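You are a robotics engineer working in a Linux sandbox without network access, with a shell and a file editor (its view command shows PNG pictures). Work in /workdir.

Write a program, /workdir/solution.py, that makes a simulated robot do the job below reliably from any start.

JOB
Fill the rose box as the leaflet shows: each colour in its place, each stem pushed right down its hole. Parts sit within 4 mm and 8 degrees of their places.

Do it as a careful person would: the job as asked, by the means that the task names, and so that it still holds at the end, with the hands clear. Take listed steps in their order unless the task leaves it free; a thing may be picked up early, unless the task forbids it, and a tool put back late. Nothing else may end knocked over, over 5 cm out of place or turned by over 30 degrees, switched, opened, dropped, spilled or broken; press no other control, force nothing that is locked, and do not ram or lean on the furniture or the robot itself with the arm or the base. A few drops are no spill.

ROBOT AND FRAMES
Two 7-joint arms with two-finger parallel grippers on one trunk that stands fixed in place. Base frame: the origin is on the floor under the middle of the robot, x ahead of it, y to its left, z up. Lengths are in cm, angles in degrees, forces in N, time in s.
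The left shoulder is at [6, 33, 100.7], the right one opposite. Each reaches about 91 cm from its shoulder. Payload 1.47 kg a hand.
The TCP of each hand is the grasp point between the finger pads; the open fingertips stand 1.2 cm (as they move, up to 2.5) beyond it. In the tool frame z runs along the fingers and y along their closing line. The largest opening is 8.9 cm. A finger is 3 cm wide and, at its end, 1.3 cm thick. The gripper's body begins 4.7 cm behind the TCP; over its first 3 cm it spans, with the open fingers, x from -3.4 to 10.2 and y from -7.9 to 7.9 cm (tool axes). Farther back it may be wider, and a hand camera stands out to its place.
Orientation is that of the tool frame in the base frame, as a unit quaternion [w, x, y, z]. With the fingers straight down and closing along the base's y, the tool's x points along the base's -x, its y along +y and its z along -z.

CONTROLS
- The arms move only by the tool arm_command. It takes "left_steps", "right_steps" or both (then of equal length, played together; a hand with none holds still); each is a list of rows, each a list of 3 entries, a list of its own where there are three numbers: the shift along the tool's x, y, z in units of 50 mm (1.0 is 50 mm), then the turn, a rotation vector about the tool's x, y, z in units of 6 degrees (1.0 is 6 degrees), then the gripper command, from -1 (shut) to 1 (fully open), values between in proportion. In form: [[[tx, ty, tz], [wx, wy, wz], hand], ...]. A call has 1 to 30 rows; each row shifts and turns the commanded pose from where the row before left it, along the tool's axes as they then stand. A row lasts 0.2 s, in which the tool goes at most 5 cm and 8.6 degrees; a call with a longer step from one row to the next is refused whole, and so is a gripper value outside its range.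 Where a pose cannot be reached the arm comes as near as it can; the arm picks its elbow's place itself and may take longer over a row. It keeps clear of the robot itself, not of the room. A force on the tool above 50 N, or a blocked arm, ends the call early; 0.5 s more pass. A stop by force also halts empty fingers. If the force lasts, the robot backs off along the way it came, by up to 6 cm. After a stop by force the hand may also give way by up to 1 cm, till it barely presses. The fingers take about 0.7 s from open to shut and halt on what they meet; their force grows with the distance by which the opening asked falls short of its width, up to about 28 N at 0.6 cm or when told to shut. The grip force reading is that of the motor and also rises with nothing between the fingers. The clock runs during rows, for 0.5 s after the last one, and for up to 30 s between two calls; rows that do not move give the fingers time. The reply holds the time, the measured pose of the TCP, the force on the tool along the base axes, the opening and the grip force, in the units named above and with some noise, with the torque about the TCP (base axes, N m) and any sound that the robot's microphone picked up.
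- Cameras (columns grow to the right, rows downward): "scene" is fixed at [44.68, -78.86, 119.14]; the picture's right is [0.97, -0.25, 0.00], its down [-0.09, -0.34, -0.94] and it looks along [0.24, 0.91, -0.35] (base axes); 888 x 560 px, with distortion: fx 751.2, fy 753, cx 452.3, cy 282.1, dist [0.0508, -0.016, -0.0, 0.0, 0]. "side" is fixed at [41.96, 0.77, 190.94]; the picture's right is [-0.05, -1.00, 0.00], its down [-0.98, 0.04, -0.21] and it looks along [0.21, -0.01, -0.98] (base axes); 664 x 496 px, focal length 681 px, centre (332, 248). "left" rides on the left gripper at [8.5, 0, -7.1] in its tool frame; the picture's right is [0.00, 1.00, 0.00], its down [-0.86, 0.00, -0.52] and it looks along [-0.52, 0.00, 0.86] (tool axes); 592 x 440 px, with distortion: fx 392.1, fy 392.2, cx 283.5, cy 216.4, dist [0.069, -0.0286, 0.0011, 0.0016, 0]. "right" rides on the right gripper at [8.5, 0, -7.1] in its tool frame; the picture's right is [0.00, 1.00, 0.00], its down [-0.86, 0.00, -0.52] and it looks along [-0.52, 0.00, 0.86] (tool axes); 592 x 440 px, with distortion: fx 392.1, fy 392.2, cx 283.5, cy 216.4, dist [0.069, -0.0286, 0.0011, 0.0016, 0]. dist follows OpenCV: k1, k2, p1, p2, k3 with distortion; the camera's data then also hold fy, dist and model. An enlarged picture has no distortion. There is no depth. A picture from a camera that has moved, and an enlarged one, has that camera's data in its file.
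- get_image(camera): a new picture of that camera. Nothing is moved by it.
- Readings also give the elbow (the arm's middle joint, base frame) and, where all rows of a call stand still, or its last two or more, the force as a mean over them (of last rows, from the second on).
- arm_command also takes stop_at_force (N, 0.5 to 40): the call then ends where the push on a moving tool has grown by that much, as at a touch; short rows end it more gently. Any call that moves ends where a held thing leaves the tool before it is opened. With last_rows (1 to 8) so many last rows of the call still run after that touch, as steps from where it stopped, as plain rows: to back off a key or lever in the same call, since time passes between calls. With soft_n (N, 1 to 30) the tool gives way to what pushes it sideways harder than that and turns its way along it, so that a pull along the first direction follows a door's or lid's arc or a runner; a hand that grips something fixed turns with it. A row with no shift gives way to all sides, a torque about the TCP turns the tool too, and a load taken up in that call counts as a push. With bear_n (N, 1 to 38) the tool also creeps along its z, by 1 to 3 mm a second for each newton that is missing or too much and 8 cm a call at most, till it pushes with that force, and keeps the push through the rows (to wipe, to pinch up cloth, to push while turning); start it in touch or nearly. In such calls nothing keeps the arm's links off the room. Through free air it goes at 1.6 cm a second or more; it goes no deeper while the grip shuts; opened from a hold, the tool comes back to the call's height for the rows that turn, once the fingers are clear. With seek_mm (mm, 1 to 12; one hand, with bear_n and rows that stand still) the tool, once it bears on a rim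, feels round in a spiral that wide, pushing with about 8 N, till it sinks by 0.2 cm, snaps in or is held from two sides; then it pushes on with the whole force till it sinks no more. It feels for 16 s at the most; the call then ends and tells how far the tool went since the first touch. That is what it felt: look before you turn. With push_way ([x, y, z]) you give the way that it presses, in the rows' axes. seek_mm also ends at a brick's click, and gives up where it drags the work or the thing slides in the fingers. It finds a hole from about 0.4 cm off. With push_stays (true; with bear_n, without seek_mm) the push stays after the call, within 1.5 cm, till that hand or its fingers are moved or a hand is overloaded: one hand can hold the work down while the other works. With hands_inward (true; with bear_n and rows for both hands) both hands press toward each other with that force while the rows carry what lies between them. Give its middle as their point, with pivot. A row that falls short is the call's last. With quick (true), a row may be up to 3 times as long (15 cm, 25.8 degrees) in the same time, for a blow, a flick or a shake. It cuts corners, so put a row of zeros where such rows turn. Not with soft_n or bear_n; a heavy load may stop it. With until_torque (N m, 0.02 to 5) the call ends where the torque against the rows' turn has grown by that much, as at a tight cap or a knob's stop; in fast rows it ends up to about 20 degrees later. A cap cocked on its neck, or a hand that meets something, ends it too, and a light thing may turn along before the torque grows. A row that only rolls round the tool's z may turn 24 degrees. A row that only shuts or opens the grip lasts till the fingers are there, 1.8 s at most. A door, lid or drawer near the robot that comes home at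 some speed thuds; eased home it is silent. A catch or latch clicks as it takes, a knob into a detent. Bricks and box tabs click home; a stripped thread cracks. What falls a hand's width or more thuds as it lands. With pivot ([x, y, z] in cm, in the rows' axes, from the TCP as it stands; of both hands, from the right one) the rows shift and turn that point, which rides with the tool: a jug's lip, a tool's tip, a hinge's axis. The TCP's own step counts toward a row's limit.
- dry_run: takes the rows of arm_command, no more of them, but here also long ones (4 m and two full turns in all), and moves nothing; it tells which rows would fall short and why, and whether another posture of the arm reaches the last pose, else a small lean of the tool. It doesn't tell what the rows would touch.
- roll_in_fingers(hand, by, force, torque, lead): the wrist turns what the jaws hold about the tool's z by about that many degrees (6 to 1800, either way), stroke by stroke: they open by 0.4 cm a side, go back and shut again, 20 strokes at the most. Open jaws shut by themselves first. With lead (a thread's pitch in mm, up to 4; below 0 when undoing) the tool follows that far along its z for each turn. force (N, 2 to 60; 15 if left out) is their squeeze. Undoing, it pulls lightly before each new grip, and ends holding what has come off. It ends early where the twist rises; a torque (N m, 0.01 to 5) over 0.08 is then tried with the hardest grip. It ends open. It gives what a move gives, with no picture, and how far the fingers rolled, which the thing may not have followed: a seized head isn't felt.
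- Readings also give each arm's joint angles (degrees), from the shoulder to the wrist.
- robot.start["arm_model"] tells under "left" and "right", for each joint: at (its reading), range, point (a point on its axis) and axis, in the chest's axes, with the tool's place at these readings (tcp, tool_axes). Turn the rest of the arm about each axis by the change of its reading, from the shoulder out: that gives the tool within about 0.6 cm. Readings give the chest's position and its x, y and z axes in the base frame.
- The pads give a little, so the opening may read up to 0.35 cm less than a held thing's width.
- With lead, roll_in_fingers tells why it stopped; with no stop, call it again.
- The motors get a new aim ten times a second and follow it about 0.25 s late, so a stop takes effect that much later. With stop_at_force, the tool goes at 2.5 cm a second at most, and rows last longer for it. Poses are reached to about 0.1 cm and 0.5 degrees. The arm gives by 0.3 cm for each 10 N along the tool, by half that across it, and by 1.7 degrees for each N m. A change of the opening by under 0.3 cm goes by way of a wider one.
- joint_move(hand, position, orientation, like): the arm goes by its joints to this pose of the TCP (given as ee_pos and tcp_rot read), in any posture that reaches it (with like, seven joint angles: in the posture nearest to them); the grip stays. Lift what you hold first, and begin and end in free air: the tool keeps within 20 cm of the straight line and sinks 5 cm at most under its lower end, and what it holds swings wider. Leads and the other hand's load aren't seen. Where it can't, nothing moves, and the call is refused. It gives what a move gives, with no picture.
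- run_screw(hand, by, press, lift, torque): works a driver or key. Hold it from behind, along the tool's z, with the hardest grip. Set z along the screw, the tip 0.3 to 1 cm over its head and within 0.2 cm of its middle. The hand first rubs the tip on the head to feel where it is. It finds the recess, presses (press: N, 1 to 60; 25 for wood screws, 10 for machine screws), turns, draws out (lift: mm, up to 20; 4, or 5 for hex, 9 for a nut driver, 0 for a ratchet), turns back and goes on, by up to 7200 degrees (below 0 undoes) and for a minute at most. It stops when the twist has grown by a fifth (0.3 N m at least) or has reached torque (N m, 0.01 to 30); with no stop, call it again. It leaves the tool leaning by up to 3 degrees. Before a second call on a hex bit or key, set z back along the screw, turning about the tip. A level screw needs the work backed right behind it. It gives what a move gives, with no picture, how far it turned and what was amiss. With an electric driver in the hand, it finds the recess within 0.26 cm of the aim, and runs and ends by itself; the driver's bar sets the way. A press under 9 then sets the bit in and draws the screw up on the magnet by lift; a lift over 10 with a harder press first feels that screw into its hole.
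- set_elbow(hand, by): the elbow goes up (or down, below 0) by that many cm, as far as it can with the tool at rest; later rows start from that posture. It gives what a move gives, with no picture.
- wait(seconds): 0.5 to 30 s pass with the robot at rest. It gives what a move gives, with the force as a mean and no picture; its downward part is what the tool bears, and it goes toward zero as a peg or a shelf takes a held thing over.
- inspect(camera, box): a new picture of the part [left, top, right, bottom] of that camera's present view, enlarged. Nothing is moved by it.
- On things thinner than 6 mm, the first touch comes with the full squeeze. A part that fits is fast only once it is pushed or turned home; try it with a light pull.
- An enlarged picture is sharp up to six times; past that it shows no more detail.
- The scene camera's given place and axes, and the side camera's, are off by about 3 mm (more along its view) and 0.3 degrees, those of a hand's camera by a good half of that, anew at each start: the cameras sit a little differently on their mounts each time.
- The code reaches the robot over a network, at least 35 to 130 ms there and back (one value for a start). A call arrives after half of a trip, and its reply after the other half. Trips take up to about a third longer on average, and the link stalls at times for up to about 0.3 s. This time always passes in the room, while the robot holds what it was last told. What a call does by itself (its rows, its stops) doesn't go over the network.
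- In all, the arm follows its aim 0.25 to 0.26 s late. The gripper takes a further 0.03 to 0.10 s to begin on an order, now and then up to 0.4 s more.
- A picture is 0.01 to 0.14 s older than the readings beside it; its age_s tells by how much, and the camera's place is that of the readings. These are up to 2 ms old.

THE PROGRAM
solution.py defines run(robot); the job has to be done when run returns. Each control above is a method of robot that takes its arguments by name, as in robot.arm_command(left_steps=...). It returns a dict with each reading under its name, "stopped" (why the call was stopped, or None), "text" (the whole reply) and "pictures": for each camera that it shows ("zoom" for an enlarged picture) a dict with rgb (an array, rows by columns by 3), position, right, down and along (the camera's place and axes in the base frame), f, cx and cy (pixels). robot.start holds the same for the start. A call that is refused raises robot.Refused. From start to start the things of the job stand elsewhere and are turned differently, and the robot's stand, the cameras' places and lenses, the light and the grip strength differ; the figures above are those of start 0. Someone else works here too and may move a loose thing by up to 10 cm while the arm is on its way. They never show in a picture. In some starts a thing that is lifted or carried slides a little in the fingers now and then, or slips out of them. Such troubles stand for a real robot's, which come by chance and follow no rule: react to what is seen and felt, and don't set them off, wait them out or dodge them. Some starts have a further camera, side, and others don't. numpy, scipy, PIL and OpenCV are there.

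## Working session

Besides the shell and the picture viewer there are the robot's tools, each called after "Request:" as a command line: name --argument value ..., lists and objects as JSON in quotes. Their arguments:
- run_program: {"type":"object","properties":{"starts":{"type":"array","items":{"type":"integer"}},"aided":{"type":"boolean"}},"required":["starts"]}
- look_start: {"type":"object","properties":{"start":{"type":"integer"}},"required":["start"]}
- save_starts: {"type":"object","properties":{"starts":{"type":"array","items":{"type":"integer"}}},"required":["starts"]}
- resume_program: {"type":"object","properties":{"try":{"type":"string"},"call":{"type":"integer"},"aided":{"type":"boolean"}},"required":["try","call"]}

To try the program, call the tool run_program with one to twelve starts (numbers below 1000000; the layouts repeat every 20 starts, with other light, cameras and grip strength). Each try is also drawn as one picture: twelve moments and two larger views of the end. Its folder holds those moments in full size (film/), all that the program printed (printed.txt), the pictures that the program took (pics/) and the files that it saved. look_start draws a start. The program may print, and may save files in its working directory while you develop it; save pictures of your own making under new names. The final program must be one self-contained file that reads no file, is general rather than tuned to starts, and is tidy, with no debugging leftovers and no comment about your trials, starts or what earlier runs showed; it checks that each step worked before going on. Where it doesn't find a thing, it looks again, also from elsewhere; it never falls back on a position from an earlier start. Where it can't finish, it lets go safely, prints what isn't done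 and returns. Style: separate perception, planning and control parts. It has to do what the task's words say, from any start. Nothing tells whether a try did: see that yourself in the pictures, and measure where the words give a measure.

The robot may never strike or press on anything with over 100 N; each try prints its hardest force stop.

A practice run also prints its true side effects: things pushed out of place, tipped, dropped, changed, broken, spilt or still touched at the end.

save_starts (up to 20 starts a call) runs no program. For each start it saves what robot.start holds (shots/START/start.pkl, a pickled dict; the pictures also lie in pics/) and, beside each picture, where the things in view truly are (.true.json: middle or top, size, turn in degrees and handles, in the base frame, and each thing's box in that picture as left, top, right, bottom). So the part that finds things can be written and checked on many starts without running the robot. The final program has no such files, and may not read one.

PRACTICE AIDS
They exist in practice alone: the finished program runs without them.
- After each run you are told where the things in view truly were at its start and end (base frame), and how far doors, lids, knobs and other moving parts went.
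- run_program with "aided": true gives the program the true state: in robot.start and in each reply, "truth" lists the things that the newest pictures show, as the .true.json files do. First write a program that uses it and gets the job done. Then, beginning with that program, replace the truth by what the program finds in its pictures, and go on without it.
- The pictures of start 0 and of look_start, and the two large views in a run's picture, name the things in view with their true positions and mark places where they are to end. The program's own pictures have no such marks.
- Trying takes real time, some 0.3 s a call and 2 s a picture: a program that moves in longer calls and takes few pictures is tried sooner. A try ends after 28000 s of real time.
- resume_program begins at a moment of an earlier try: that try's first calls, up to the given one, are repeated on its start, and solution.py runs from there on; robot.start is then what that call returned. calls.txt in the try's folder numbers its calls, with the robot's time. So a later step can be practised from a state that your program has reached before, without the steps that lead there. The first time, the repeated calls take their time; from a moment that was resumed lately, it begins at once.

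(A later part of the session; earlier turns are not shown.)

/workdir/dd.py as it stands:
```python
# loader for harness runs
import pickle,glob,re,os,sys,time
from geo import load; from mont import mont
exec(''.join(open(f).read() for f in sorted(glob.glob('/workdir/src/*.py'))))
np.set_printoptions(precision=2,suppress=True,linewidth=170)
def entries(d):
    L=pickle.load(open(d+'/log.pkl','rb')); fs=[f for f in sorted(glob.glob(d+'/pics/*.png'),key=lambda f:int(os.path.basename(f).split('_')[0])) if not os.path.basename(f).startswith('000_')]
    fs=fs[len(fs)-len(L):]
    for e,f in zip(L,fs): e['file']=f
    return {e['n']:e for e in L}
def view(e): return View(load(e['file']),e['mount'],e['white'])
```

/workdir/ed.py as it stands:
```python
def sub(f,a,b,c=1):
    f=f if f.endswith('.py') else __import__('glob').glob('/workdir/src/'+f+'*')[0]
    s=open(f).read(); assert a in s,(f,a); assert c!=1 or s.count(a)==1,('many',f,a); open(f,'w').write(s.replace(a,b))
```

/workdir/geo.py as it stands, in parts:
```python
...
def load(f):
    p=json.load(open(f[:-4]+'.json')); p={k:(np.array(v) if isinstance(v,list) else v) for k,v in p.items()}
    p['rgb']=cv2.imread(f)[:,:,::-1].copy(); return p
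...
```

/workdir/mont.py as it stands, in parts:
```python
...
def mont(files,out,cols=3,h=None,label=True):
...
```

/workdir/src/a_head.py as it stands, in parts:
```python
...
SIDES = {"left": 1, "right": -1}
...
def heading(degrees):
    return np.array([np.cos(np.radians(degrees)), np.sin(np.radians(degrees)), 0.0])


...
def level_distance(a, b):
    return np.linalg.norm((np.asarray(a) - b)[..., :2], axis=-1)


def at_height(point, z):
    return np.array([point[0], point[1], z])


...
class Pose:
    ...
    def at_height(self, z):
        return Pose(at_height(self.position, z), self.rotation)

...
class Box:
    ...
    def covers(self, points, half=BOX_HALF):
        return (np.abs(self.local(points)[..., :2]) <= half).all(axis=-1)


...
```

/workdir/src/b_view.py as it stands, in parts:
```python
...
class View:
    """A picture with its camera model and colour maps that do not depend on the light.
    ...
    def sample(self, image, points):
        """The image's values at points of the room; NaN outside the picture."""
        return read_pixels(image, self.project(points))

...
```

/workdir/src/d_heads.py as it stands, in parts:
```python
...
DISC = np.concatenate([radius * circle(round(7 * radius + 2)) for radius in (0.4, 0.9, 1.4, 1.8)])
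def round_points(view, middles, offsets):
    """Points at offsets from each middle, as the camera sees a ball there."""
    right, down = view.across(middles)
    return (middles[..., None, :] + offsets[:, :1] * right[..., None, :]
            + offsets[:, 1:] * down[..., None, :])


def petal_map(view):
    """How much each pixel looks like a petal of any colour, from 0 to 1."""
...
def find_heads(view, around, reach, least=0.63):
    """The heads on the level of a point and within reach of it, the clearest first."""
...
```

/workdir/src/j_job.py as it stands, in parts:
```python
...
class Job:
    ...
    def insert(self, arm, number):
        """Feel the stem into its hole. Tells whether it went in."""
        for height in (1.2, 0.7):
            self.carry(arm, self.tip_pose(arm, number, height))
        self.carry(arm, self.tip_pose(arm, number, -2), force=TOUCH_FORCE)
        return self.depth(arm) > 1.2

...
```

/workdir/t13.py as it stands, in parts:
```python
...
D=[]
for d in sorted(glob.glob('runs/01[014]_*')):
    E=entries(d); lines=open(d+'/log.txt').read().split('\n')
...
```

View /workdir/runs/015_start2/film.png

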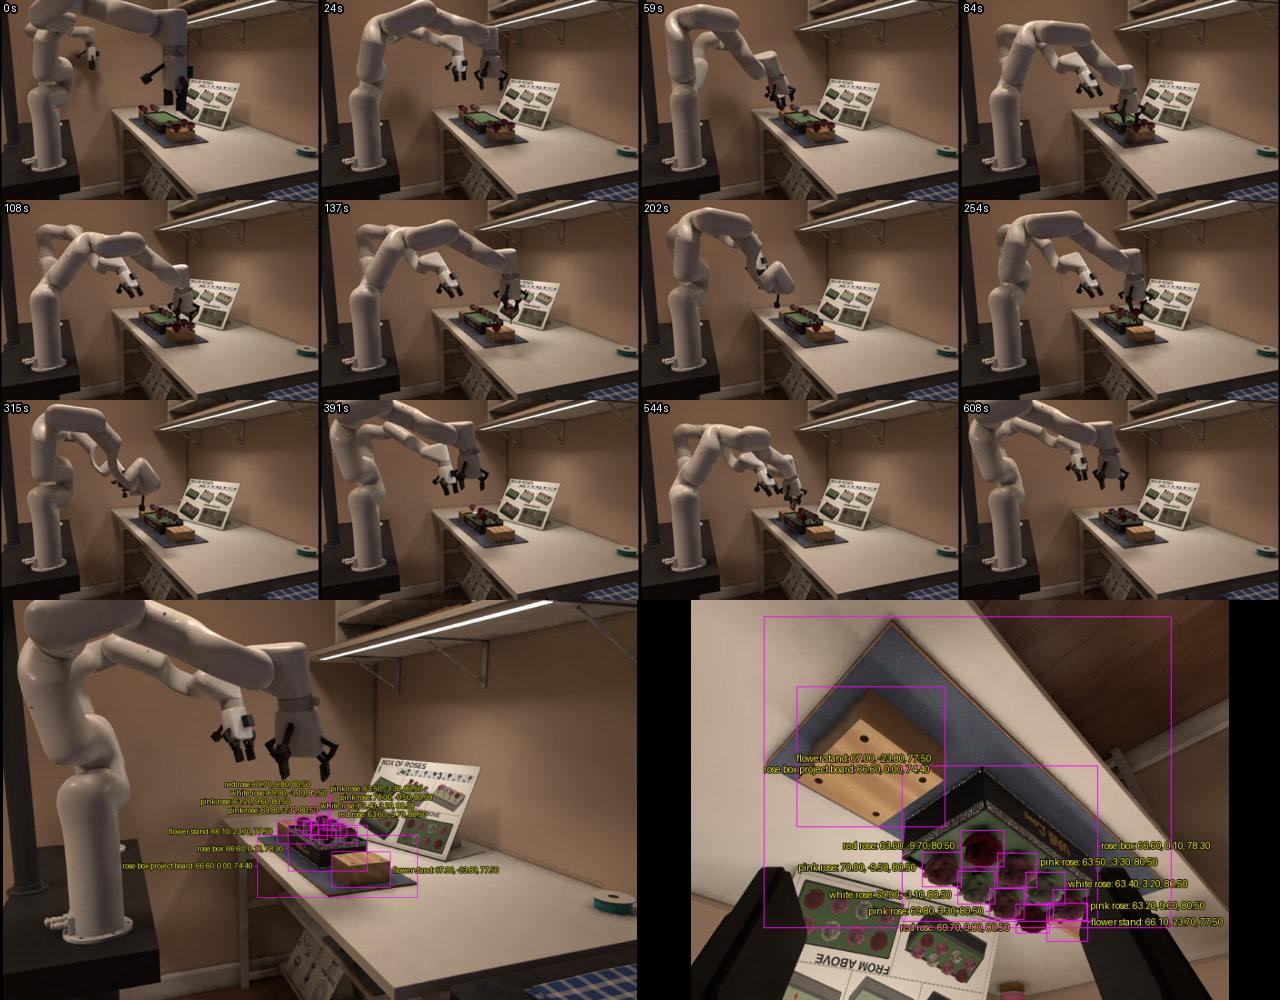

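```bash
cd /workdir && sed -n '/> fill \[2\]/,/> fill \[3\]/p' runs/015_start6/log.txt | cut -c1-170 | grep -v "^   T\|seated_head.*None\|find_heads.*\[\]" | head -90
```

```text
> fill [2]
> choose_rose [2]
146 r arm_c 193.3 [59.16, -25.88, 102.09] F [-0.1, 0.0, 0.8] op 8.88 0.1 j 140.8 
   ~ find_heads [View#147] -> [red[ 60.92 -27.57  82.78]:1.00 pink[ 68.86 -20.02  82.78]:0.99 pink[ 68.91 -27.59  82.78]:0.99]
148 r arm_c 194.8 [59.15, -27.98, 109.23] F [0.0, -0.9, 0.1] op 8.88 0.0 j 138.6 
   ~ find_heads [View#149] -> [red[ 60.92 -27.56  82.78]:1.00 pink[ 68.94 -19.99  82.78]:1.00 pink[ 69.   -27.56  82.78]:1.00]
150 r arm_c 196.6 [51.84, -31.91, 105.35] F [0.3, 0.0, -0.2] op 8.88 0.0 j 129.5 
   ~ find_heads [View#151] -> [red[ 60.88 -27.55  82.78]:1.00 pink[ 68.8  -20.08  82.78]:0.99 pink[ 68.85 -27.6   82.78]:0.99]
152 r arm_c 198.7 [66.13, -32.03, 105.2] F [-1.3, -1.2, 0.8] op 8.88 0.1 j 136.1 
   ~ find_heads [View#153] -> [red[ 60.73 -27.47  82.78]:1.00 pink[ 68.88 -19.92  82.78]:1.00 pink[ 68.93 -27.5   82.78]:1.00]
154 r arm_c 200.8 [54.9, -20.12, 104.61] F [0.4, 0.0, 0.4] op 8.88 0.1 j 146.2 
   ~ find_heads [View#155] -> [red[ 60.97 -27.59  82.78]:1.00 pink[ 68.94 -27.57  82.78]:0.98 pink[ 68.93 -20.07  82.78]:0.98 white[ 61.05 -19.82  82.78]:0.68]
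< choose_rose white[ 61.05 -19.82  82.78]:0.68
> pick [white[ 61.05 -19.82  82.78]:0.68 2]
156 r arm_c 202.7 [60.98, -19.86, 93.34] F [0.6, -0.6, -0.5] op 5.97 0.0 j 141.4 
157 l arm_c 204.5 [51.18, 7.0, 94.43] F [-0.6, 0.8, -0.5] op 8.88 0.1 j 124.8 
   ~ find_heads [View#158] -> [white[ 61.03 -19.9   82.78]:0.64]
159 r arm_c 205.8 [61.01, -19.98, 88.78] F [0.0, -0.1, 0.1] op 5.97 0.0 j 141.4 
160 r arm_c 208.2 [61.03, -19.7, 84.98] F [0.3, -0.4, 0.5] op 5.97 0.1 j 142.2 
161 r arm_c 209.2 [61.12, -19.93, 84.43] F [0.8, -0.3, -0.1] op 5.97 0.1 j 142.0 
162 r arm_c 210.8 [61.12, -19.92, 84.5] F [-0.6, 0.7, 0.7] op 4.44 27.7 j 142.0 
< pick right
> bring_over [right 2]
> carry_height [[ 61.12 -19.93  75.23] [68.06 -3.12 81.08]]
< carry_height 2.00
164 r arm_c 212.8 [61.02, -19.91, 92.43] F [-0.4, 0.2, 0.4] op 4.44 27.5 j 140.9 
165 r arm_c 215.8 [68.13, -2.67, 92.56] F [-0.5, -0.2, -0.2] op 4.44 27.9 j 162.8 
> sight_stem [right 2]
   ~ fit_box [View#166] -> Box[64.83  0.08 81.08]/0.0
   ~ measure_stem [View#166] -> Stem[67.76 -2.64 83.2 ][ 1.3 -1.8]z1.00
< sight_stem True
> insert [right 2]
169 r arm_c 217.7 [68.19, -2.58, 91.78] F [0.9, 0.2, -1.2] op 4.44 27.8 j 164.3 
170 r arm_c 218.6 [68.16, -2.92, 91.16] F [1.0, 0.1, -0.3] op 4.44 27.9 j 164.1 
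171 r arm_c 220.6 [68.23, -2.93, 88.28] F [-1.6, 2.0, 0.1] op 4.44 28.0 j 164.0 
< insert True
> push_home [right 2]
172 r arm_c 223.2 [68.23, -2.89, 85.26] F [-3.3, 0.7, 2.3] op 4.44 27.5 j 164.8 FORCE
   ~ head_spin [View#163] -> 0
< push_home True
> let_go [right]
174 r arm_c 224.2 [68.35, -3.01, 85.21] F [0.7, -0.4, 0.5] op 5.63 0.1 j 164.7 
175 r arm_c 226.0 [68.03, -2.84, 94.2] F [1.1, -0.1, -0.7] op 5.63 0.0 j 163.4 
   ~ fit_box [View#176] -> Box[64.86  0.05 81.08]/0.0
> free_hands []
177 l arm_c 227.2 [51.16, 7.05, 95.96] F [0.4, 0.0, -0.1] op 8.88 0.1 j 126.6 
178 l arm_c 228.0 [51.16, 7.02, 95.95] F [0.0, 0.4, -0.2] op 8.88 0.2 j 126.6 
179 r arm_c 228.9 [68.01, -2.71, 95.97] F [-0.4, -0.5, 0.2] op 5.63 0.1 j 163.2 
180 r arm_c 230.1 [68.02, -2.71, 95.98] F [-0.1, -0.4, -0.1] op 8.87 0.0 j 163.2 
> recover [2]
> search_lost [[68.03 -3.11 83.58] white]
> look_for_fallen [[68.03 -3.11 83.58] white]
181 l arm_c 231.2 [51.32, 7.04, 99.98] F [-0.1, 0.3, -0.7] op 8.88 0.1 j 130.7 
182 l joint 233.4 [50.04, 29.91, 102.96] F [0.0, -0.5, -1.1] op 8.88 0.0 j [-22.4, -15.9, 19.1, 125.1, 19.2, 61.7, 121.4] 
183 r arm_c 234.4 [66.51, -4.6, 96.08] F [0.4, -0.6, -0.6] op 8.87 0.1 j 160.8 
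185 r arm_c 236.0 [58.2, -5.09, 96.03] F [-0.6, -0.2, -0.6] op 8.87 0.0 j 161.1 
187 r arm_c 237.6 [66.07, -13.54, 96.04] F [-0.2, 0.4, -0.3] op 8.87 0.0 j 150.6 
   ~ find_fallen [[View#184 View#186 View#188]] -> None
> count_all []
189 r arm_c 241.6 [66.0, -13.35, 100.13] F [0.3, 0.6, 0.6] op 8.87 0.0 j 150.9 
190 r joint 243.9 [50.09, -29.94, 103.04] F [0.1, -0.6, 0.2] op 8.87 0.1 j [-22.3, -15.9, 19.1, 124.9, 18.7, 61.7, 121.9] 
191 l arm_c 246.8 [63.78, 7.52, 96.82] F [-0.2, 0.0, -0.4] op 8.88 0.1 j 164.7 
   ~ fit_box [View#192] -> Box[64.9   0.06 81.08]/0.0
193 l arm_c 249.0 [59.36, 25.97, 102.08] F [0.7, -0.5, 0.3] op 8.88 0.0 j 141.6 
   ~ find_heads [View#194] -> [pink[68.98 27.47 82.78]:1.00 red[68.66  8.8  82.78]:1.00 white[68.93 19.95 82.78]:0.81]
195 l joint 250.9 [49.98, 30.02, 103.07] F [-0.1, 0.2, 1.1] op 8.88 0.1 j [-20.1, -16.0, 16.9, 125.3, 18.6, 61.3, 121.8] 
196 r arm_c 253.2 [64.06, -7.41, 96.75] F [0.3, 0.3, 0.1] op 8.87 0.1 j 164.6 
   ~ fit_box [View#197] -> Box[64.86  0.05 81.08]/0.1
198 r arm_c 255.2 [59.24, -25.61, 102.22] F [-0.8, 0.4, 0.1] op 8.87 0.2 j 141.9 
   ~ find_heads [View#199] -> [red[ 60.93 -27.64  82.78]:1.00 pink[ 68.85 -20.07  82.78]:0.99 pink[ 68.93 -27.62  82.78]:0.97]
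> look_for_fallen [[ 66.   -10.    83.58] white]
200 r arm_c 258.1 [64.43, -11.52, 95.78] F [-0.2, 0.7, 0.8] op 8.87 0.1 j 155.5 
202 r arm_c 260.3 [55.8, -11.78, 96.17] F [0.4, -0.1, 0.1] op 8.87 0.0 j 151.7 
204 r arm_c 261.7 [64.07, -19.72, 96.44] F [-0.6, 0.4, 0.5] op 8.87 0.1 j 144.9 
   ~ find_fallen [[View#201 View#203 View#205]] -> None
> look_for_fallen [[66.   10.   83.58] white]
206 r arm_c 265.7 [64.07, -19.88, 100.24] F [0.0, 0.4, -0.8] op 8.87 0.0 j 144.6 
207 r joint 267.2 [50.0, -30.04, 103.0] F [0.6, -1.1, -0.3] op 8.87 0.0 j [-20.4, -15.9, 17.1, 125.4, 18.5, 61.2, 121.9] 
208 l arm_c 269.5 [64.25, 11.38, 95.98] F [0.4, -0.6, 0.4] op 8.88 0.0 j 154.0 
210 l arm_c 271.0 [56.02, 11.88, 96.12] F [0.2, -0.2, -0.1] op 8.88 0.0 j 150.8 
212 l arm_c 272.4 [63.82, 20.3, 95.84] F [0.1, 0.2, 0.4] op 8.88 0.0 j 141.4 
   ~ find_fallen [[View#209 View#211 View#213]] -> Stem[66.73 -0.24 83.32][ 15. -45.]z-0.56
214 l arm_c 275.9 [63.98, 20.09, 100.07] F [0.1, -0.9, -0.5] op 8.88 0.0 j 142.0 
215 l joint 278.1 [50.09, 29.92, 103.02] F [-0.7, -0.2, 0.9] op 8.88 0.0 j [-18.5, -15.7, 15.6, 125.3, 18.0, 61.1, 122.5] 
216 r arm_c 281.1 [66.04, -3.67, 96.06] F [-0.7, -0.4, -1.0] op 8.87 0.1 j 163.8 
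218 r arm_c 283.4 [57.36, -3.96, 95.89] F [-0.2, 0.4, 0.2] op 8.87 0.1 j 164.1 
220 r arm_c 284.9 [65.44, -12.28, 95.95] F [0.2, 0.5, -0.7] op 8.87 0.0 j 153.9 
   ~ find_fallen [[View#217 View#219 View#221]] -> None
> look_for_fallen [[ 82.   -14.    83.58] white]
222 r arm_c 289.2 [78.96, -14.92, 96.12] F [0.5, 0.5, -0.4] op 8.87 0.0 j 147.3 
```

```bash
cd /workdir && for s in 2 6; do grep -n "DROPPED\|^< search_lost\|^< pick_fallen\|^<!\|^> fill\|hand_over\|REFUSED" runs/015_start$s/log.txt | cut -c1-150; done; grep "^   T" runs/015_start6/log.txt | awk '{$2="";print}' | uniq -c | head -20
```

```text
31:> fill [1]
68:> fill [0]
106:> fill [2]
143:> fill [3]
180:> fill [6]
196:DROPPED
198:<! bring_over Trouble('the rose slipped out of the fingers')
224:< search_lost Stem[62.13 -1.13 89.83][-1.8 -2.4]z-1.00
234:< pick_fallen left
235:> hand_over [left]
247:< hand_over right
294:> fill [7]
310:DROPPED
312:<! bring_over Trouble('the rose slipped out of the fingers')
338:< search_lost Stem[ 77.1  -16.22  82.53][-33.8   4.5]z-0.80
347:< pick_fallen right
348:> hand_over [right]
360:< hand_over left
414:> fill [5]
430:DROPPED
432:<! bring_over Trouble('the rose slipped out of the fingers')
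551:< search_lost Stem[59.1   5.17 88.21][ 26.5 -29.4]z-0.72
561:< pick_fallen left
562:> hand_over [left]
574:< hand_over right
629:> fill [4]
32:> fill [1]
48:DROPPED
50:<! bring_over Trouble('the rose slipped out of the fingers')
75:< search_lost Stem[62.31  1.36 90.  ][-1.4  2.6]z-1.00
84:< pick_fallen left
85:> hand_over [left]
97:< hand_over right
194:> fill [0]
232:> fill [2]
550:< search_lost Stem[85.35  5.98 75.4 ][-52.3  21. ]z0.18
552:<! pick_fallen Trouble("the fallen rose is out of the fingers' reach")
553:<! recover Trouble("the fallen rose is out of the fingers' reach")
592:<! pick Trouble('the white rose is no longer where it stood')
620:< search_lost Stem[85.7   6.29 74.99][-54.4   8.4]z0.28
622:<! pick_fallen Trouble("the fallen rose is out of the fingers' reach")
623:<! recover Trouble("the fallen rose is out of the fingers' reach")
660:> fill [3]
704:> fill [6]
748:> fill [7]
796:> fill [5]
816:<! pick Trouble('the white rose is no longer where it stood')
844:< search_lost Stem[85.68  6.3  74.96][-54.3   9.1]z0.28
846:<! pick_fallen Trouble("the fallen rose is out of the fingers' reach")
847:<! recover Trouble("the fallen rose is out of the fingers' reach")
871:<! pick Trouble('the white rose is no longer where it stood')
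899:< search_lost Stem[85.49  6.15 75.19][-54.3  12.6]z0.23
901:<! pick_fallen Trouble("the fallen rose is out of the fingers' reach")
902:<! recover Trouble("the fallen rose is out of the fingers' reach")
926:<! pick Trouble('the white rose is no longer where it stood')
954:< search_lost Stem[85.7   6.3  75.01][-54.2  14.2]z0.21
956:<! pick_fallen Trouble("the fallen rose is out of the fingers' reach")
957:<! recover Trouble("the fallen rose is out of the fingers' reach")
981:<! pick Trouble('the white rose is no longer where it stood')
1009:< search_lost Stem[85.5   6.18 75.13][-54.1  13.8]z0.22
1011:<! pick_fallen Trouble("the fallen rose is out of the fingers' reach")
1012:<! recover Trouble("the fallen rose is out of the fingers' reach")
1017:> fill [4]
1035:DROPPED
1037:<! bring_over Trouble('the rose slipped out of the fingers')
1063:< search_lost Stem[61.71 10.55 89.74][-1.7  2.2]z-1.00
1072:< pick_fallen left
1073:> hand_over [left]
1085:< hand_over right
      6 T  [('p', [62.2, 1.6, 85.5], 65.0, 180)]
     98 T  [('w', [81.4, 7.6, 75.8], -114.0, 83)]
      6 T  [('w', [81.4, 7.6, 75.8], -114.0, 83), ('p', [61.6, 10.8, 85.5], 87.0, 180)]
      5 T  [('w', [81.4, 7.6, 75.8], -114.0, 83)]
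```

```bash
cd /workdir && cat > t12.py <<'E'
from dd import *
E=entries('runs/015_start6')
ims=[]
for n in (147,176,197):
    v=view(E[n]); p=petal_map(v); print(v.white)
    ims+= [v.rgb[...,::-1].copy(), np.dstack([(p*255).astype(np.uint8)]*3)]
    P=[60.8,-19.8,82.7] if n==147 else [68.1,-3,83.5]
    t=v.sample(v.tones,round_points(v,np.array(P),DISC)); print(np.percentile(t,[10,50,90],axis=0))
mont(ims,'/tmp/a.png',2)
E
python3 t12.py; sed -n '/> fill \[2\]/,/> fill \[3\]/p' runs/015_start6/log.txt | cut -c1-170 | grep -A70 "< choose_rose white\[ *68.9" | grep -v "^   T" | head -90
```

```text
[115. 105. 105.]
[[-0.18  0.07 -1.17]
 [-0.15  0.22 -0.8 ]
 [-0.14  0.32 -0.5 ]]
[115. 105. 105.]
[[-0.67  0.06 -1.21]
 [-0.49  0.2  -0.84]
 [-0.23  0.32 -0.21]]
[115. 105. 105.]
[[-0.62  0.06 -0.97]
 [-0.47  0.2  -0.64]
 [-0.21  0.26 -0.13]]
< choose_rose white[68.93 19.95 82.78]:0.81
> pick [white[68.93 19.95 82.78]:0.81 2]
394 l arm_c 525.0 [68.95, 20.03, 93.19] F [-0.4, 0.4, -0.1] op 6.02 0.1 j 143.0 
395 r arm_c 526.5 [51.64, -13.54, 94.58] F [0.3, -0.3, -0.3] op 8.87 0.1 j 112.8 
   ~ find_heads [View#396] -> [white[68.97 19.96 82.78]:0.88]
397 l arm_c 528.0 [68.94, 20.16, 88.68] F [0.2, 0.0, 0.4] op 6.02 0.0 j 142.5 
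398 l arm_c 530.3 [68.95, 19.83, 85.03] F [0.2, -0.3, -0.7] op 6.02 0.1 j 142.5 
399 l arm_c 531.3 [68.94, 19.88, 84.48] F [-0.6, -0.2, 0.1] op 6.02 0.1 j 142.4 
400 l arm_c 532.8 [68.95, 19.88, 84.51] F [-0.1, 0.1, -0.7] op 4.47 27.6 j 142.4 
< pick left
> bring_over [left 2]
> carry_height [[68.94 19.88 75.28] [68.06 -3.15 81.08]]
< carry_height 6.00
402 l arm_c 535.2 [68.9, 20.08, 96.45] F [-0.2, 1.1, -1.4] op 4.47 27.6 j 143.0 
403 l arm_c 537.7 [67.85, -3.25, 96.35] F [-1.1, 0.3, -0.1] op 4.47 27.9 j 167.5 
> sight_stem [left 2]
404 l arm_c 539.8 [68.14, -3.11, 94.29] F [-1.1, -0.2, 0.9] op 4.47 27.9 j 167.0 FORCE
< sight_stem False
405 r arm_c 540.7 [50.58, -13.5, 95.52] F [-0.6, -0.5, 0.6] op 8.87 0.1 j 114.4 
> bring_over [left 2]
> carry_height [[68.12 -3.13 85.06] [68.06 -3.15 81.08]]
< carry_height 6.00
406 l arm_c 541.9 [68.17, -3.04, 96.45] F [-0.5, -0.3, 0.5] op 4.47 27.9 j 166.7 
407 l arm_c 542.8 [68.07, -3.12, 96.37] F [-1.1, 0.8, 0.2] op 4.47 27.7 j 166.8 
> sight_stem [left 2]
408 l arm_c 544.6 [67.93, -3.19, 94.31] F [0.6, -0.6, 0.5] op 4.47 27.8 j 167.1 FORCE
< sight_stem False
409 r arm_c 545.6 [49.55, -13.53, 96.48] F [0.6, 0.0, 0.1] op 8.87 0.0 j 115.9 
> bring_over [left 2]
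> carry_height [[67.96 -3.15 85.08] [68.06 -3.15 81.08]]
< carry_height 6.00
410 l arm_c 546.7 [67.94, -3.19, 96.28] F [1.2, -0.7, 0.0] op 4.47 27.9 j 166.9 
411 l arm_c 547.7 [68.07, -3.1, 96.29] F [-0.6, -0.3, 0.8] op 4.47 28.0 j 166.6 
> sight_stem [left 2]
412 l arm_c 549.5 [68.06, -3.01, 94.31] F [0.6, 0.2, 0.8] op 4.47 27.7 j 166.4 FORCE
< sight_stem False
413 r arm_c 550.4 [48.44, -13.44, 97.5] F [0.3, -1.5, 0.5] op 8.87 0.0 j 117.7 
> bring_over [left 2]
> carry_height [[68.02 -3.03 85.08] [68.06 -3.15 81.08]]
< carry_height 6.00
414 l arm_c 551.6 [68.24, -3.08, 96.13] F [0.3, -0.3, 0.6] op 4.47 27.3 j 166.2 
415 l arm_c 552.5 [68.06, -3.25, 96.33] F [-0.2, -1.0, -0.6] op 4.47 27.5 j 166.4 
> sight_stem [left 2]
416 l arm_c 554.6 [68.16, -3.13, 94.3] F [-0.6, 0.1, 0.5] op 4.47 27.3 j 166.2 FORCE
< sight_stem False
> free_hands []
417 l arm_c 556.0 [67.93, -3.13, 100.05] F [-0.7, -0.1, 0.3] op 4.47 27.4 j 165.9 
418 r arm_c 557.2 [48.32, -13.48, 99.94] F [1.0, -0.6, -0.2] op 8.87 0.0 j 120.8 
419 r joint 558.5 [50.0, -30.07, 102.99] F [-0.1, 0.4, -0.3] op 8.87 0.1 j [-19.7, -15.9, 16.3, 125.4, 18.8, 61.3, 121.7] 
420 l joint 560.0 [68.87, 20.09, 100.1] F [-0.3, 1.0, 0.5] op 4.47 27.9 j [9.8, 24.1, -1.5, 83.1, 11.3, 61.6, 137.0] 
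421 l arm_c 565.4 [68.83, 20.13, 89.47] F [1.0, 0.6, 0.6] op 4.47 27.6 j 133.4 FORCE
> let_go [left]
422 l arm_c 566.3 [68.83, 20.13, 89.46] F [0.0, -1.1, 0.2] op 5.61 0.0 j 133.5 
423 l arm_c 567.7 [68.8, 20.04, 94.35] F [0.3, 0.5, 0.9] op 5.61 0.0 j 135.0 
424 l arm_c 568.6 [68.75, 19.88, 96.09] F [0.0, -0.8, -0.5] op 5.61 0.0 j 135.7 
425 l arm_c 569.8 [68.76, 19.88, 96.11] F [0.7, -0.4, -0.2] op 8.9 0.0 j 135.7 
426 r arm_c 570.6 [50.01, -30.01, 102.99] F [-0.3, -0.2, 0.3] op 8.87 0.1 j 122.3 
> recover [2]
> search_lost [[68.83 20.13 89.47] white]
> look_for_fallen [[68.83 20.13 89.47] white]
427 l arm_c 572.3 [67.47, 21.51, 96.19] F [0.7, -0.1, 0.2] op 8.9 0.0 j 134.0 
429 l arm_c 573.7 [58.89, 22.08, 96.11] F [-0.3, -0.1, 0.2] op 8.9 0.1 j 133.9 
431 l arm_c 575.2 [66.85, 30.37, 96.22] F [0.0, -0.2, 0.1] op 8.9 0.0 j 123.6 
   ~ find_fallen [[View#428 View#430 View#432]] -> Stem[85.5   5.72 75.19][-51.6  22.8]z0.18
433 l arm_c 580.0 [78.51, 12.89, 96.22] F [-0.2, -0.1, 0.0] op 8.9 0.0 j 144.8 
435 l arm_c 581.5 [73.19, 8.73, 95.79] F [-0.1, 0.0, 0.0] op 8.9 0.2 j 148.3 
```

View /tmp/a.png

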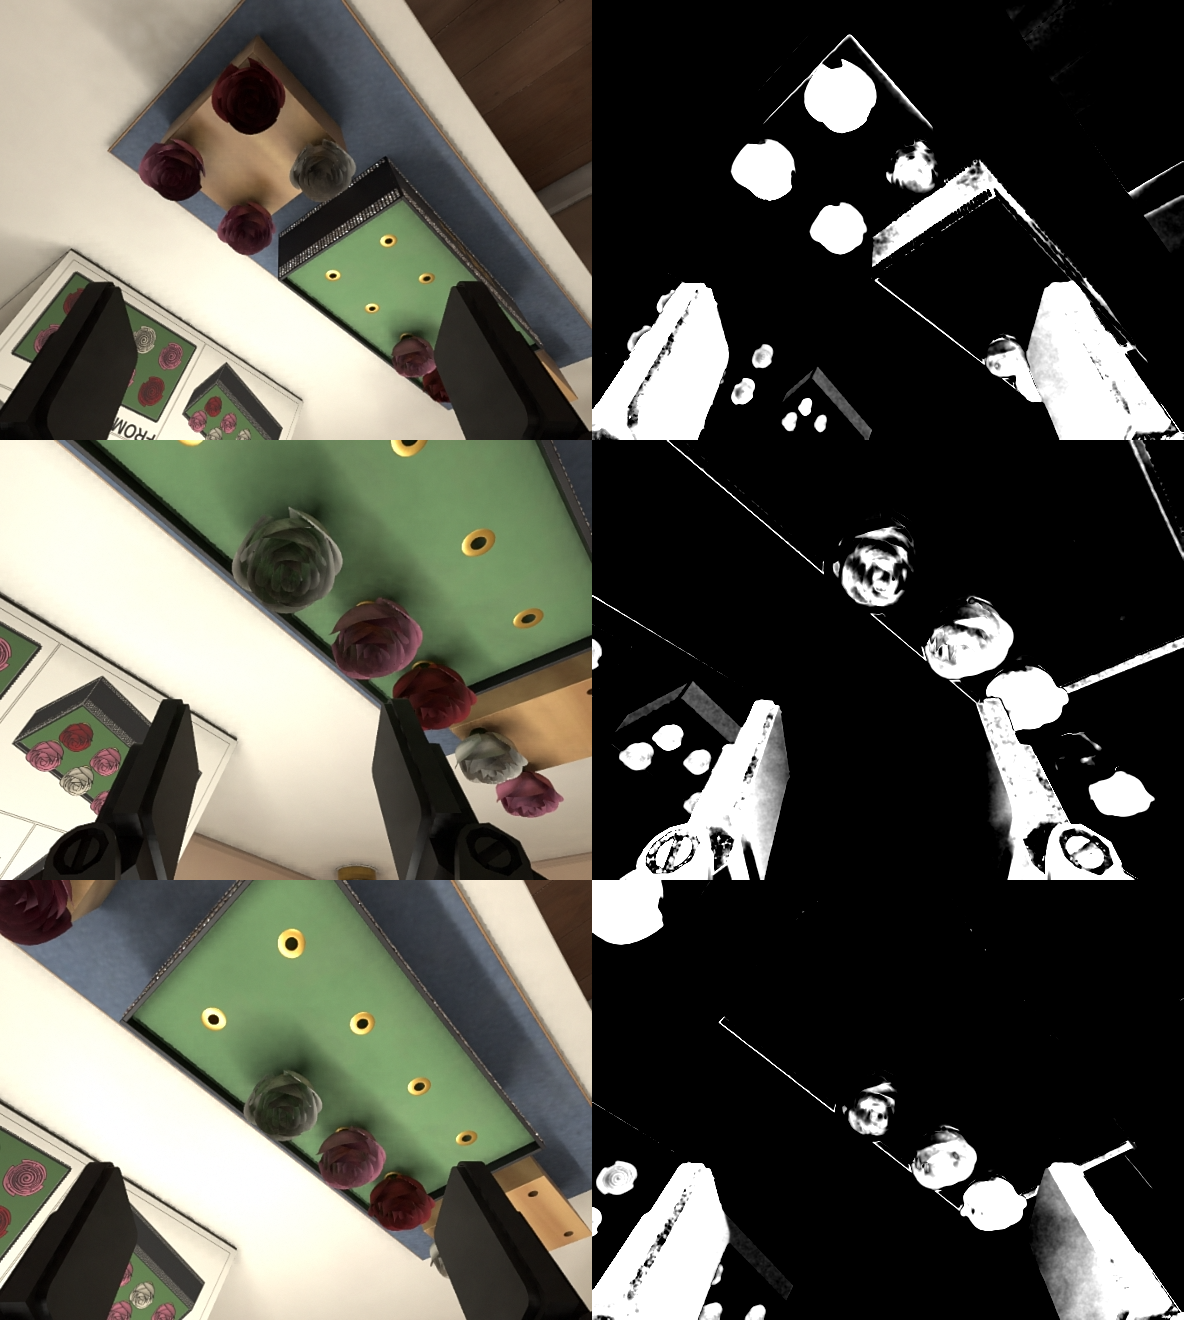

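```bash
cd /workdir && cat > t16.py <<'E'
from dd import *
for d in sorted(glob.glob('runs/01[01345]_*')):
    try: E=entries(d)
    except Exception as e: continue
    for hand in SIDES:
        es=[e for n,e in sorted(E.items()) if n>0 and e['hand']==hand and not e['zoom']]
        w=[View(load(e['file'])).white for e in es[:14]]
        print(d[5:],hand[0],' '.join('%3d'%x[1] for x in w),'| tint',' '.join('%.2f'%np.log(x[0]/x[2]) for x in w[:6]))
E
python3 t16.py; python3 - <<'E'
import sys; sys.path.insert(0,'/workdir')
from dd import *
E=entries('/workdir/runs/015_start6')
mont([e['file'] for n,e in sorted(E.items())][:12],'/tmp/a.png',4,280)
E
```

```text
010_start1 l 183 198 201 191 174 164 148  83 214 205 199 182 127 195 | tint 0.12 0.12 0.11 0.11 0.12 0.12
010_start1 r 198 177 192 180 190 126 111 143  78 191 188 206 175 115 | tint 0.12 0.12 0.11 0.12 0.12 0.27
011_start20 l 189 187 180 173 177 173 171  70 183 192 179 156 110 185 | tint 0.15 0.15 0.15 0.14 0.15 0.15
011_start20 r 187 181 204 173 187 125 121 183  67 206 209 218 188 190 | tint 0.20 0.19 0.17 0.19 0.19 0.29
011_start21 l 192 220 205 218 189 191 183 100 218 222 209 188 122 208 | tint 0.09 0.09 0.09 0.08 0.09 0.09
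011_start21 r 172 164 161 166 161 131 131 149  79 163 176 175 170 106 | tint 0.23 0.23 0.21 0.23 0.23 0.29
011_start22 l 188 194 185 191 193 189 149  89 200 222 219 173 145 187 | tint 0.10 0.09 0.10 0.08 0.09 0.09
011_start22 r 167 177 185 179 193 133 127 155  76 185 212 200 193 121 | tint 0.11 0.09 0.08 0.09 0.09 0.30
011_start23 l 170 169 153 164 164 167 145  75 160 192 179 144 126 162 | tint 0.18 0.18 0.19 0.18 0.19 0.19
011_start23 r 149 152 180 169 159  93  95 136  75 170 188 192 179 107 | tint 0.09 0.08 0.06 0.07 0.07 0.30
011_start24 l 165 171 168 166 161 149 176  83 162 175 180 154 108 186 | tint 0.20 0.21 0.21 0.18 0.19 0.20
011_start24 r 171 168 183 172 169 144 144 176  82 192 191 182 169 165 | tint 0.27 0.27 0.25 0.27 0.27 0.31
011_start25 l 193 142 182 200 205 206 163  99 217 207 201 202 159 201 | tint 0.21 0.03 0.22 0.21 0.21 0.21
011_start25 r 199 195 211 202 200 144 141 143  87 186 195 205 213  88 | tint 0.19 0.20 0.16 0.17 0.18 0.29
011_start26 l 163 122 156 206 218 213 143  83 222 229 226 175 152 212 | tint 0.23 -0.06 0.21 0.21 0.20 0.21
011_start26 r 196 191 183 205 196 143 149 206  79 189 201 194 203 191 | tint 0.19 0.18 0.16 0.18 0.17 0.32
011_start27 l 179 180 191 195 195 188 162  81 201 215 204 176 122 200 | tint 0.18 0.18 0.17 0.17 0.18 0.18
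011_start27 r 185 183 196 189 199 123 122 117 143  75 207 179 222 195 | tint 0.11 0.12 0.10 0.12 0.12 0.25
011_start28 l 203 199 197 206 190 194 187  85 | tint 0.19 0.19 0.19 0.18 0.21 0.18
011_start28 r 189 197 191 181 199 | tint 0.19 0.20 0.18 0.20 0.21
011_start29 l 155 173 153 163 159 161 136  68 155 169 165 137 103 162 | tint 0.10 0.09 0.10 0.09 0.09 0.09
011_start29 r 142 156 177 144 165 116 119 139  81 155 159 144 135 164 | tint 0.10 0.09 0.09 0.09 0.10 0.14
011_start30 l 157 152 180 188 183 187 122  91 189 199 195 190 140 187 | tint 0.24 0.20 0.22 0.20 0.21 0.20
011_start30 r 199 202 214 207 203 156 160 182  83 199 164 209 205 198 | tint 0.21 0.21 0.19 0.22 0.21 0.25
011_start31 l 185 195 184 186 163 177 174  82 187 200 199 172 121 190 | tint 0.16 0.17 0.16 0.15 0.16 0.16
011_start31 r 190 176 186 208 198 124 137 163  83 163 178 204 197 179 | tint 0.18 0.21 0.18 0.18 0.18 0.25
013_start0 l 177 170 169 170 162 165 163  66 183 211 163 115 184 162 | tint 0.14 0.15 0.15 0.14 0.15 0.15
013_start0 r 178 174 197 189 187 124 173  68 192 183  85  87  87 189 | tint 0.17 0.17 0.15 0.16 0.17 0.26
013_start10 l 160 191 161 162 155 158 147  74 178 207 173 124 176 158 | tint 0.16 0.15 0.16 0.15 0.15 0.15
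013_start10 r 188 187 195 183 177 133 172  82 206 211 202 172 189 173 | tint 0.17 0.17 0.16 0.17 0.17 0.23
013_start11 l 199 192 192 199 200 193 174  91 208 201 197 167 141 208 | tint 0.20 0.21 0.21 0.20 0.21 0.21
013_start11 r 142 185 190 195 204 144 139 170  94 185 186 183 183 182 | tint 0.04 0.16 0.15 0.16 0.16 0.23
013_start12 l 191 184 206 212 201 197 169  83 219 209 190 177 167 165 | tint 0.07 0.08 0.07 0.07 0.08 0.08
013_start12 r 183 180 201 204 203 164  73 163 209 202 113 212 213 197 | tint 0.07 0.07 0.05 0.06 0.06 0.12
013_start3 l 186 180 173 180 182 185 156  76 204 212 175 138 201 197 | tint 0.08 0.08 0.08 0.08 0.09 0.09
013_start3 r 167 159 187 182 183 125 128 159  73 185 196 164 186 179 | tint 0.20 0.19 0.18 0.19 0.19 0.30
013_start4 l 198 207 197 185 188 196 185  83 204 210 201 200 210 159 | tint 0.15 0.16 0.16 0.13 0.18 0.15
013_start4 r 200 184 202 190 193 157 151 188  77 209 164 196 190 204 | tint 0.23 0.25 0.21 0.24 0.24 0.30
013_start5 l 151 164 159 165 160 153 147  77 188 177 186 143 118 164 | tint 0.09 0.09 0.10 0.09 0.09 0.09
013_start5 r 175 167 204 191 172 159  67 187 200 190 149 200 201 176 | tint 0.21 0.20 0.18 0.21 0.21 0.20
013_start6 l 202 200 183 202 195 186 184  83 203 198 200 177 168 153 | tint 0.20 0.21 0.20 0.20 0.21 0.21
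013_start6 r 112 160 205 210 201 125 197 212 186 182 191 129 203  98 | tint -0.03 0.21 0.14 0.16 0.15 0.40
013_start8 l 188 141 179 202 197 199 177  79 169 201 179 175 149 224 | tint 0.10 0.03 0.11 0.09 0.10 0.10
013_start8 r 145 179 204 198 196 120 152  87 199 106 203 113 204 171 | tint 0.02 0.03 0.03 0.03 0.04 0.20
013_start9 l 183 214 191 195 201 182 169  79 206 217 165 131 191 197 | tint 0.13 0.13 0.13 0.12 0.12 0.11
013_start9 r 198 175 183 167 194 133 170  81 181 185 177 167 168 179 | tint 0.15 0.15 0.14 0.14 0.14 0.19
014_start24 l 169 183 164 174 169 161 162  87 165 180 174 148 105 173 | tint 0.20 0.21 0.20 0.19 0.20 0.20
014_start24 r 171 172 185 178 168 139 140 173  79 190 189 189 170 171 | tint 0.27 0.27 0.26 0.26 0.27 0.30
014_start26 l 166 194 174 206 215 208 129  87 219 226 225 173 150 221 | tint 0.24 0.22 0.24 0.21 0.21 0.19
014_start26 r 182 178 195 205 205 148 142 200  80 194 228 198 193 193 | tint 0.19 0.19 0.16 0.17 0.18 0.42
014_start28 l 203 198 196 206 189 193 187  85 224 212 216 184 133 183 | tint 0.18 0.20 0.19 0.18 0.20 0.18
014_start28 r 191 196 191 181 199 153 154 199  79 208 219 205 211 188 | tint 0.20 0.20 0.18 0.20 0.21 0.28
015_start2 l 184 190 189 199 172 177 175  89 201 202 196 165 110 196 | tint 0.27 0.28 0.26 0.25 0.26 0.27
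015_start2 r 169 159 168 162 161 101 116 160  75 185 178 165 172 164 | tint 0.16 0.15 0.13 0.16 0.16 0.23
015_start6 l 200 194 187 203 174 192 183  84 217 185 211 193 158 192 | tint 0.20 0.21 0.20 0.20 0.21 0.21
015_start6 r 105 177 195 198 207 186 122 198 197 196 184 190 138  79 | tint 0.09 0.17 0.15 0.15 0.16 0.15
```

View /tmp/a.png

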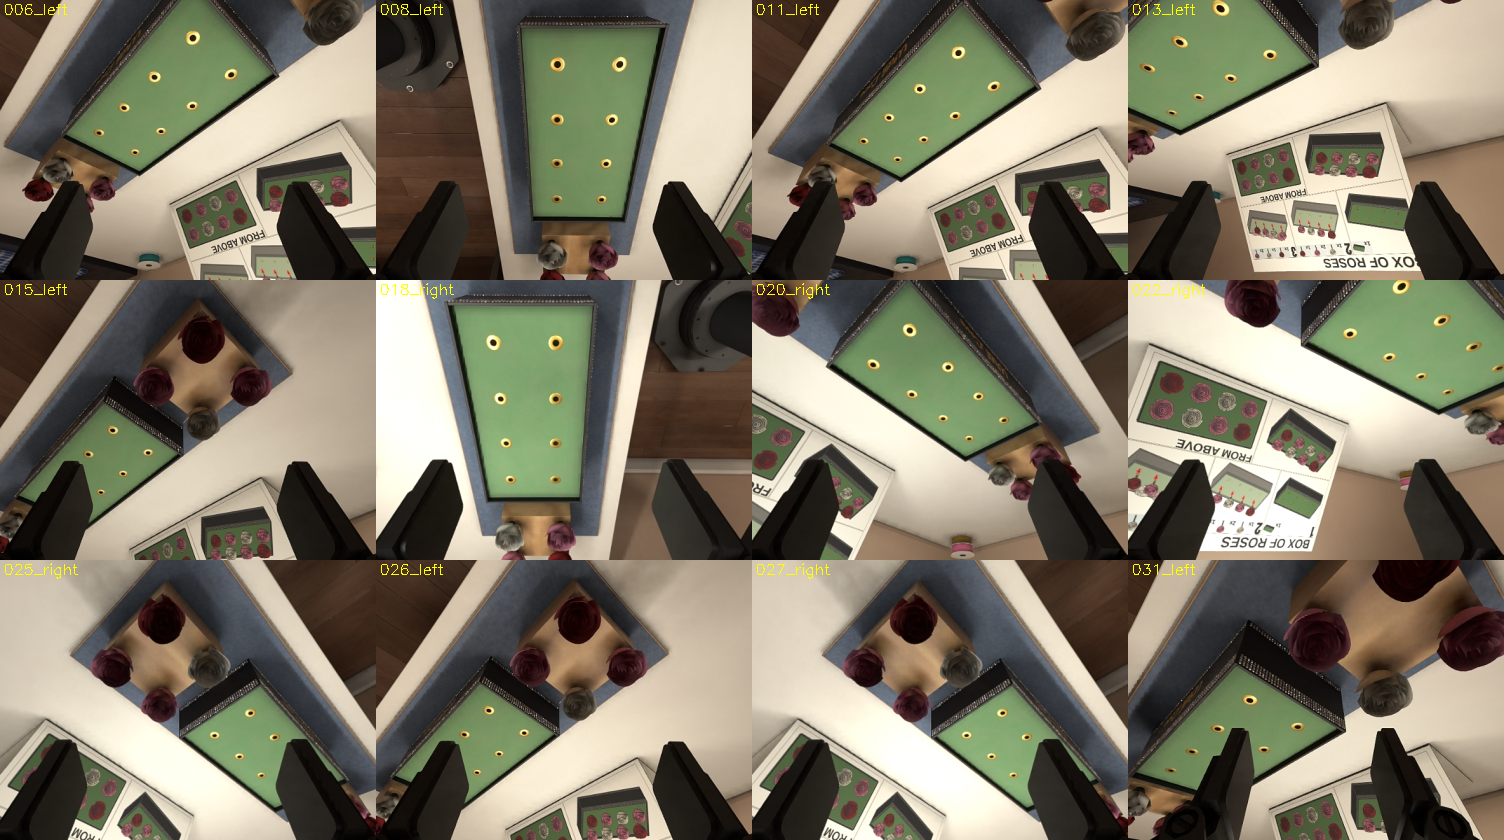

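```bash
cd /workdir && python3 - <<'E'
from ed import sub
sub('b_','''        plain = colours[(colours.max(1) < 252) & (colours.min(1) > 0.6 * colours.max(1))
                        & (np.abs(tint) < 0.15)]
        if len(plain) < 100:
            return np.full(3, colours.mean())
        plain = plain[np.argsort(plain.sum(1))]
        return np.median(plain[len(plain) // 2:len(plain) * 9 // 10], axis=0)
''','''        plain = colours[(colours.min(1) > 0.6 * colours.max(1)) & (np.abs(tint) < 0.15)]
        if len(plain) < 100:
            return np.full(3, colours.mean())
        bright = plain[plain.sum(1) > 0.7 * np.percentile(plain.sum(1), 90)]
        unclipped = bright[bright.max(1) < 252]
        return np.median(unclipped if len(unclipped) > 50 else bright, axis=0)
''')
sub('i_','''        view = View(picture, self.mount, self.white)
        self.white = view.white
        return view
''','''        return View(picture, self.mount, self.white)
''')
sub('j_','''            arm.mount = mounts[arm.hand]
''','''            arm.mount = mounts[arm.hand]
            arm.white = np.median([view.white for hand, view in views if hand == arm.hand], axis=0)
''')
E
cat > t17.py <<'E'
from dd import *
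import json
def truth(s):
    T={}
    for f in glob.glob(f'shots/{s%20}/pics/*.true.json'):
        for t in json.load(open(f))['things']:
            if t['name'].endswith('rose'): T[tuple(t['centre'])]=t['name'].split()[0]
    return T
S=[]; W={}
for d in sorted(glob.glob('runs/01[01345]_*')):
    try: E=entries(d)
    except Exception as e: continue
    s=int(d.split('start')[1]); T=truth(s); txt=open(d+'/log.txt').read()
    for hand in SIDES:
        es=[e for n,e in sorted(E.items()) if n>0 and e['hand']==hand and not e['mount'].any()]
        w=np.array([View(load(e['file'])).white for e in es]); W[d,hand]=np.median(w,axis=0)
        print(d[5:],hand[0],w[:,1].astype(int),np.log(w[:,0]/w[:,2]))
    for n in re.findall(r'find_heads \[View#(\d+)\]',txt)[:2]:
        e=E[int(n)]; S.append(dict(d=d,e=e,T={k:c for k,c in T.items() if k[1]*SIDES[e['hand']]>0}))
pickle.dump((S,W),open('stands.pkl','wb'))
E
python3 t17.py | awk 'NR%3==0 || /start6|start11 r|start2[56] l|start8/'; python3 t13.py
```

```text
011_start20 l [202 197 194 182 183] [0.15 0.13 0.15 0.14 0.16]
011_start21 r [178 171 168 173] [0.22 0.23 0.21 0.22]
011_start23 l [185 182 170 178 169] [0.18 0.18 0.18 0.17 0.19]
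011_start24 r [178 174 183 174] [0.27 0.27 0.25 0.27]
011_start25 l [213 226 214 212 215] [0.19 0.18 0.2  0.2  0.2 ]
011_start26 l [216 211 209 213 222] [0.21 0.22 0.2  0.2  0.2 ]
011_start27 r [203 206 204 194] [0.11 0.11 0.09 0.11]
011_start29 l [171 177 168 172 166] [0.09 0.09 0.09 0.09 0.09]
011_start30 r [207 207 217 211] [0.19 0.19 0.19 0.21]
013_start0 l [191 192 185 178 165] [0.14 0.12 0.15 0.13 0.15]
013_start10 r [204 197 202 187] [0.16 0.17 0.16 0.17]
013_start11 r [213 200 206 195] [0.16 0.15 0.14 0.16]
013_start12 l [203 205 219 218 204] [0.06 0.07 0.06 0.07 0.07]
013_start3 r [202 177 205 194] [0.17 0.18 0.17 0.18]
013_start5 l [169 180 178 176 165] [0.08 0.09 0.09 0.08 0.09]
013_start6 l [214 229 198 211 200] [0.19 0.17 0.19 0.19 0.2 ]
013_start6 r [216 214 220 221] [0.15 0.15 0.13 0.15]
013_start8 l [204 213 210 210 199] [0.09 0.1  0.09 0.08 0.1 ]
013_start8 r [207 199 224 203] [0.03 0.02 0.02 0.03]
013_start9 l [199 217 205 208 208] [0.12 0.12 0.12 0.12 0.12]
014_start24 r [178 179 185 180] [0.26 0.27 0.25 0.27]
014_start26 l [218 225 215 213 224] [0.2  0.17 0.2  0.2  0.2 ]
014_start28 l [218 222 212 214 213] [0.17 0.19 0.17 0.17 0.19]
015_start2 r [188 179 171 165] [0.14 0.14 0.13 0.15]
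015_start6 l [211 222 211 211 176] [0.19 0.17 0.2  0.19 0.2 ]
015_start6 r [221 213 225 207] [0.16 0.15 0.14 0.15]
242 Counter({('seat', 'pink'): 63, ('pick', 'pink'): 61, ('seat', 'red'): 32, ('pick', 'red'): 30, ('pick', 'white'): 30, ('seat', 'white'): 26})
```

```bash
cd /workdir && sed -i 's/01\[014\]_/01[0145]_/' t13.py && python3 t13.py && cat > t18.py <<'E'
from dd import *
import dd
S,W=pickle.load(open('stands.pkl','rb'))
D=pickle.load(open('heads.pkl','rb'))
def vw(x,gain=1): e=x['e']; return View(load(e['file']),e['mount'],W[x['d'],e['hand']]*gain)
def ev(tag,gains=(1,)):
  for gain in gains:
    R={}; F=[]
    for x in S:
        v=vw(x,gain); e=x['e']; box=Box(*e['box']); side=SIDES[e['hand']]
        around=at_height(e['pose'][0]+4*heading(-side*47),box.foam_z+1.7)
        hs=[h for h in find_heads(v,around,16,0.3) if not box.covers(h.middle) and side*h.middle[1]>0]
        for k,c in x['T'].items():
            m=[h for h in hs if level_distance(h.middle,np.array(k))<1]
            R.setdefault(('stand',c),[]).append((m[0].score if m and m[0].colour==c else 0))
        F+=[h.score for h in hs if all(level_distance(h.middle,np.array(k))>=1 for k in x['T'])]
    Er={}
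    for x in D:
        if x['colour']!='white': continue
        v=vw(x,gain); h=find_heads(v,x['p'],2.0 if x['kind']=='pick' else .3,0.2)
        R.setdefault((x['kind'],'white'),[]).append(h[0].score if h and h[0].colour=='white' else 0)
        Er.setdefault(x['kind'],[]).append(level_distance(h[0].middle,x['p']) if h else 9)
    print(tag,gain,'false',np.sort(F)[-4:],{k:np.round(max(e),2) for k,e in Er.items()})
    for k,r in sorted(R.items()):
        if k[1]!='red': print('   ',k,np.sort(r)[:4],'med %.2f'%np.median(r),len(r))
if __name__=='__main__': ev('now',(1,.8,1.25))
E
python3 t18.py
```

```text
287 Counter({('seat', 'pink'): 78, ('pick', 'pink'): 69, ('seat', 'red'): 37, ('pick', 'white'): 37, ('pick', 'red'): 34, ('seat', 'white'): 32})
now 1 false [0.53 0.54 0.55 0.6 ] {'pick': np.float64(0.22), 'seat': np.int64(9)}
    ('pick', 'white') [0.   0.   0.   0.72] med 0.86 37
    ('seat', 'white') [0.   0.   0.53 0.57] med 0.67 32
    ('stand', 'pink') [1. 1. 1. 1.] med 1.00 112
    ('stand', 'white') [0.72 0.72 0.74 0.74] med 0.79 56
now 0.8 false [0.55 0.55 0.58 0.63] {'pick': np.float64(0.14), 'seat': np.int64(9)}
    ('pick', 'white') [0.  0.  0.  0.7] med 0.85 37
    ('seat', 'white') [0.   0.   0.5  0.51] med 0.64 32
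    ('stand', 'pink') [0.99 0.99 1.   1.  ] med 1.00 112
    ('stand', 'white') [0.62 0.62 0.62 0.65] med 0.75 56
now 1.25 false [0.49 0.5  0.52 0.55] {'pick': np.float64(0.23), 'seat': np.int64(9)}
    ('pick', 'white') [0.   0.   0.   0.68] med 0.86 37
    ('seat', 'white') [0.   0.   0.53 0.61] med 0.68 32
    ('stand', 'pink') [1. 1. 1. 1.] med 1.00 112
    ('stand', 'white') [0.74 0.75 0.75 0.75] med 0.80 56
```

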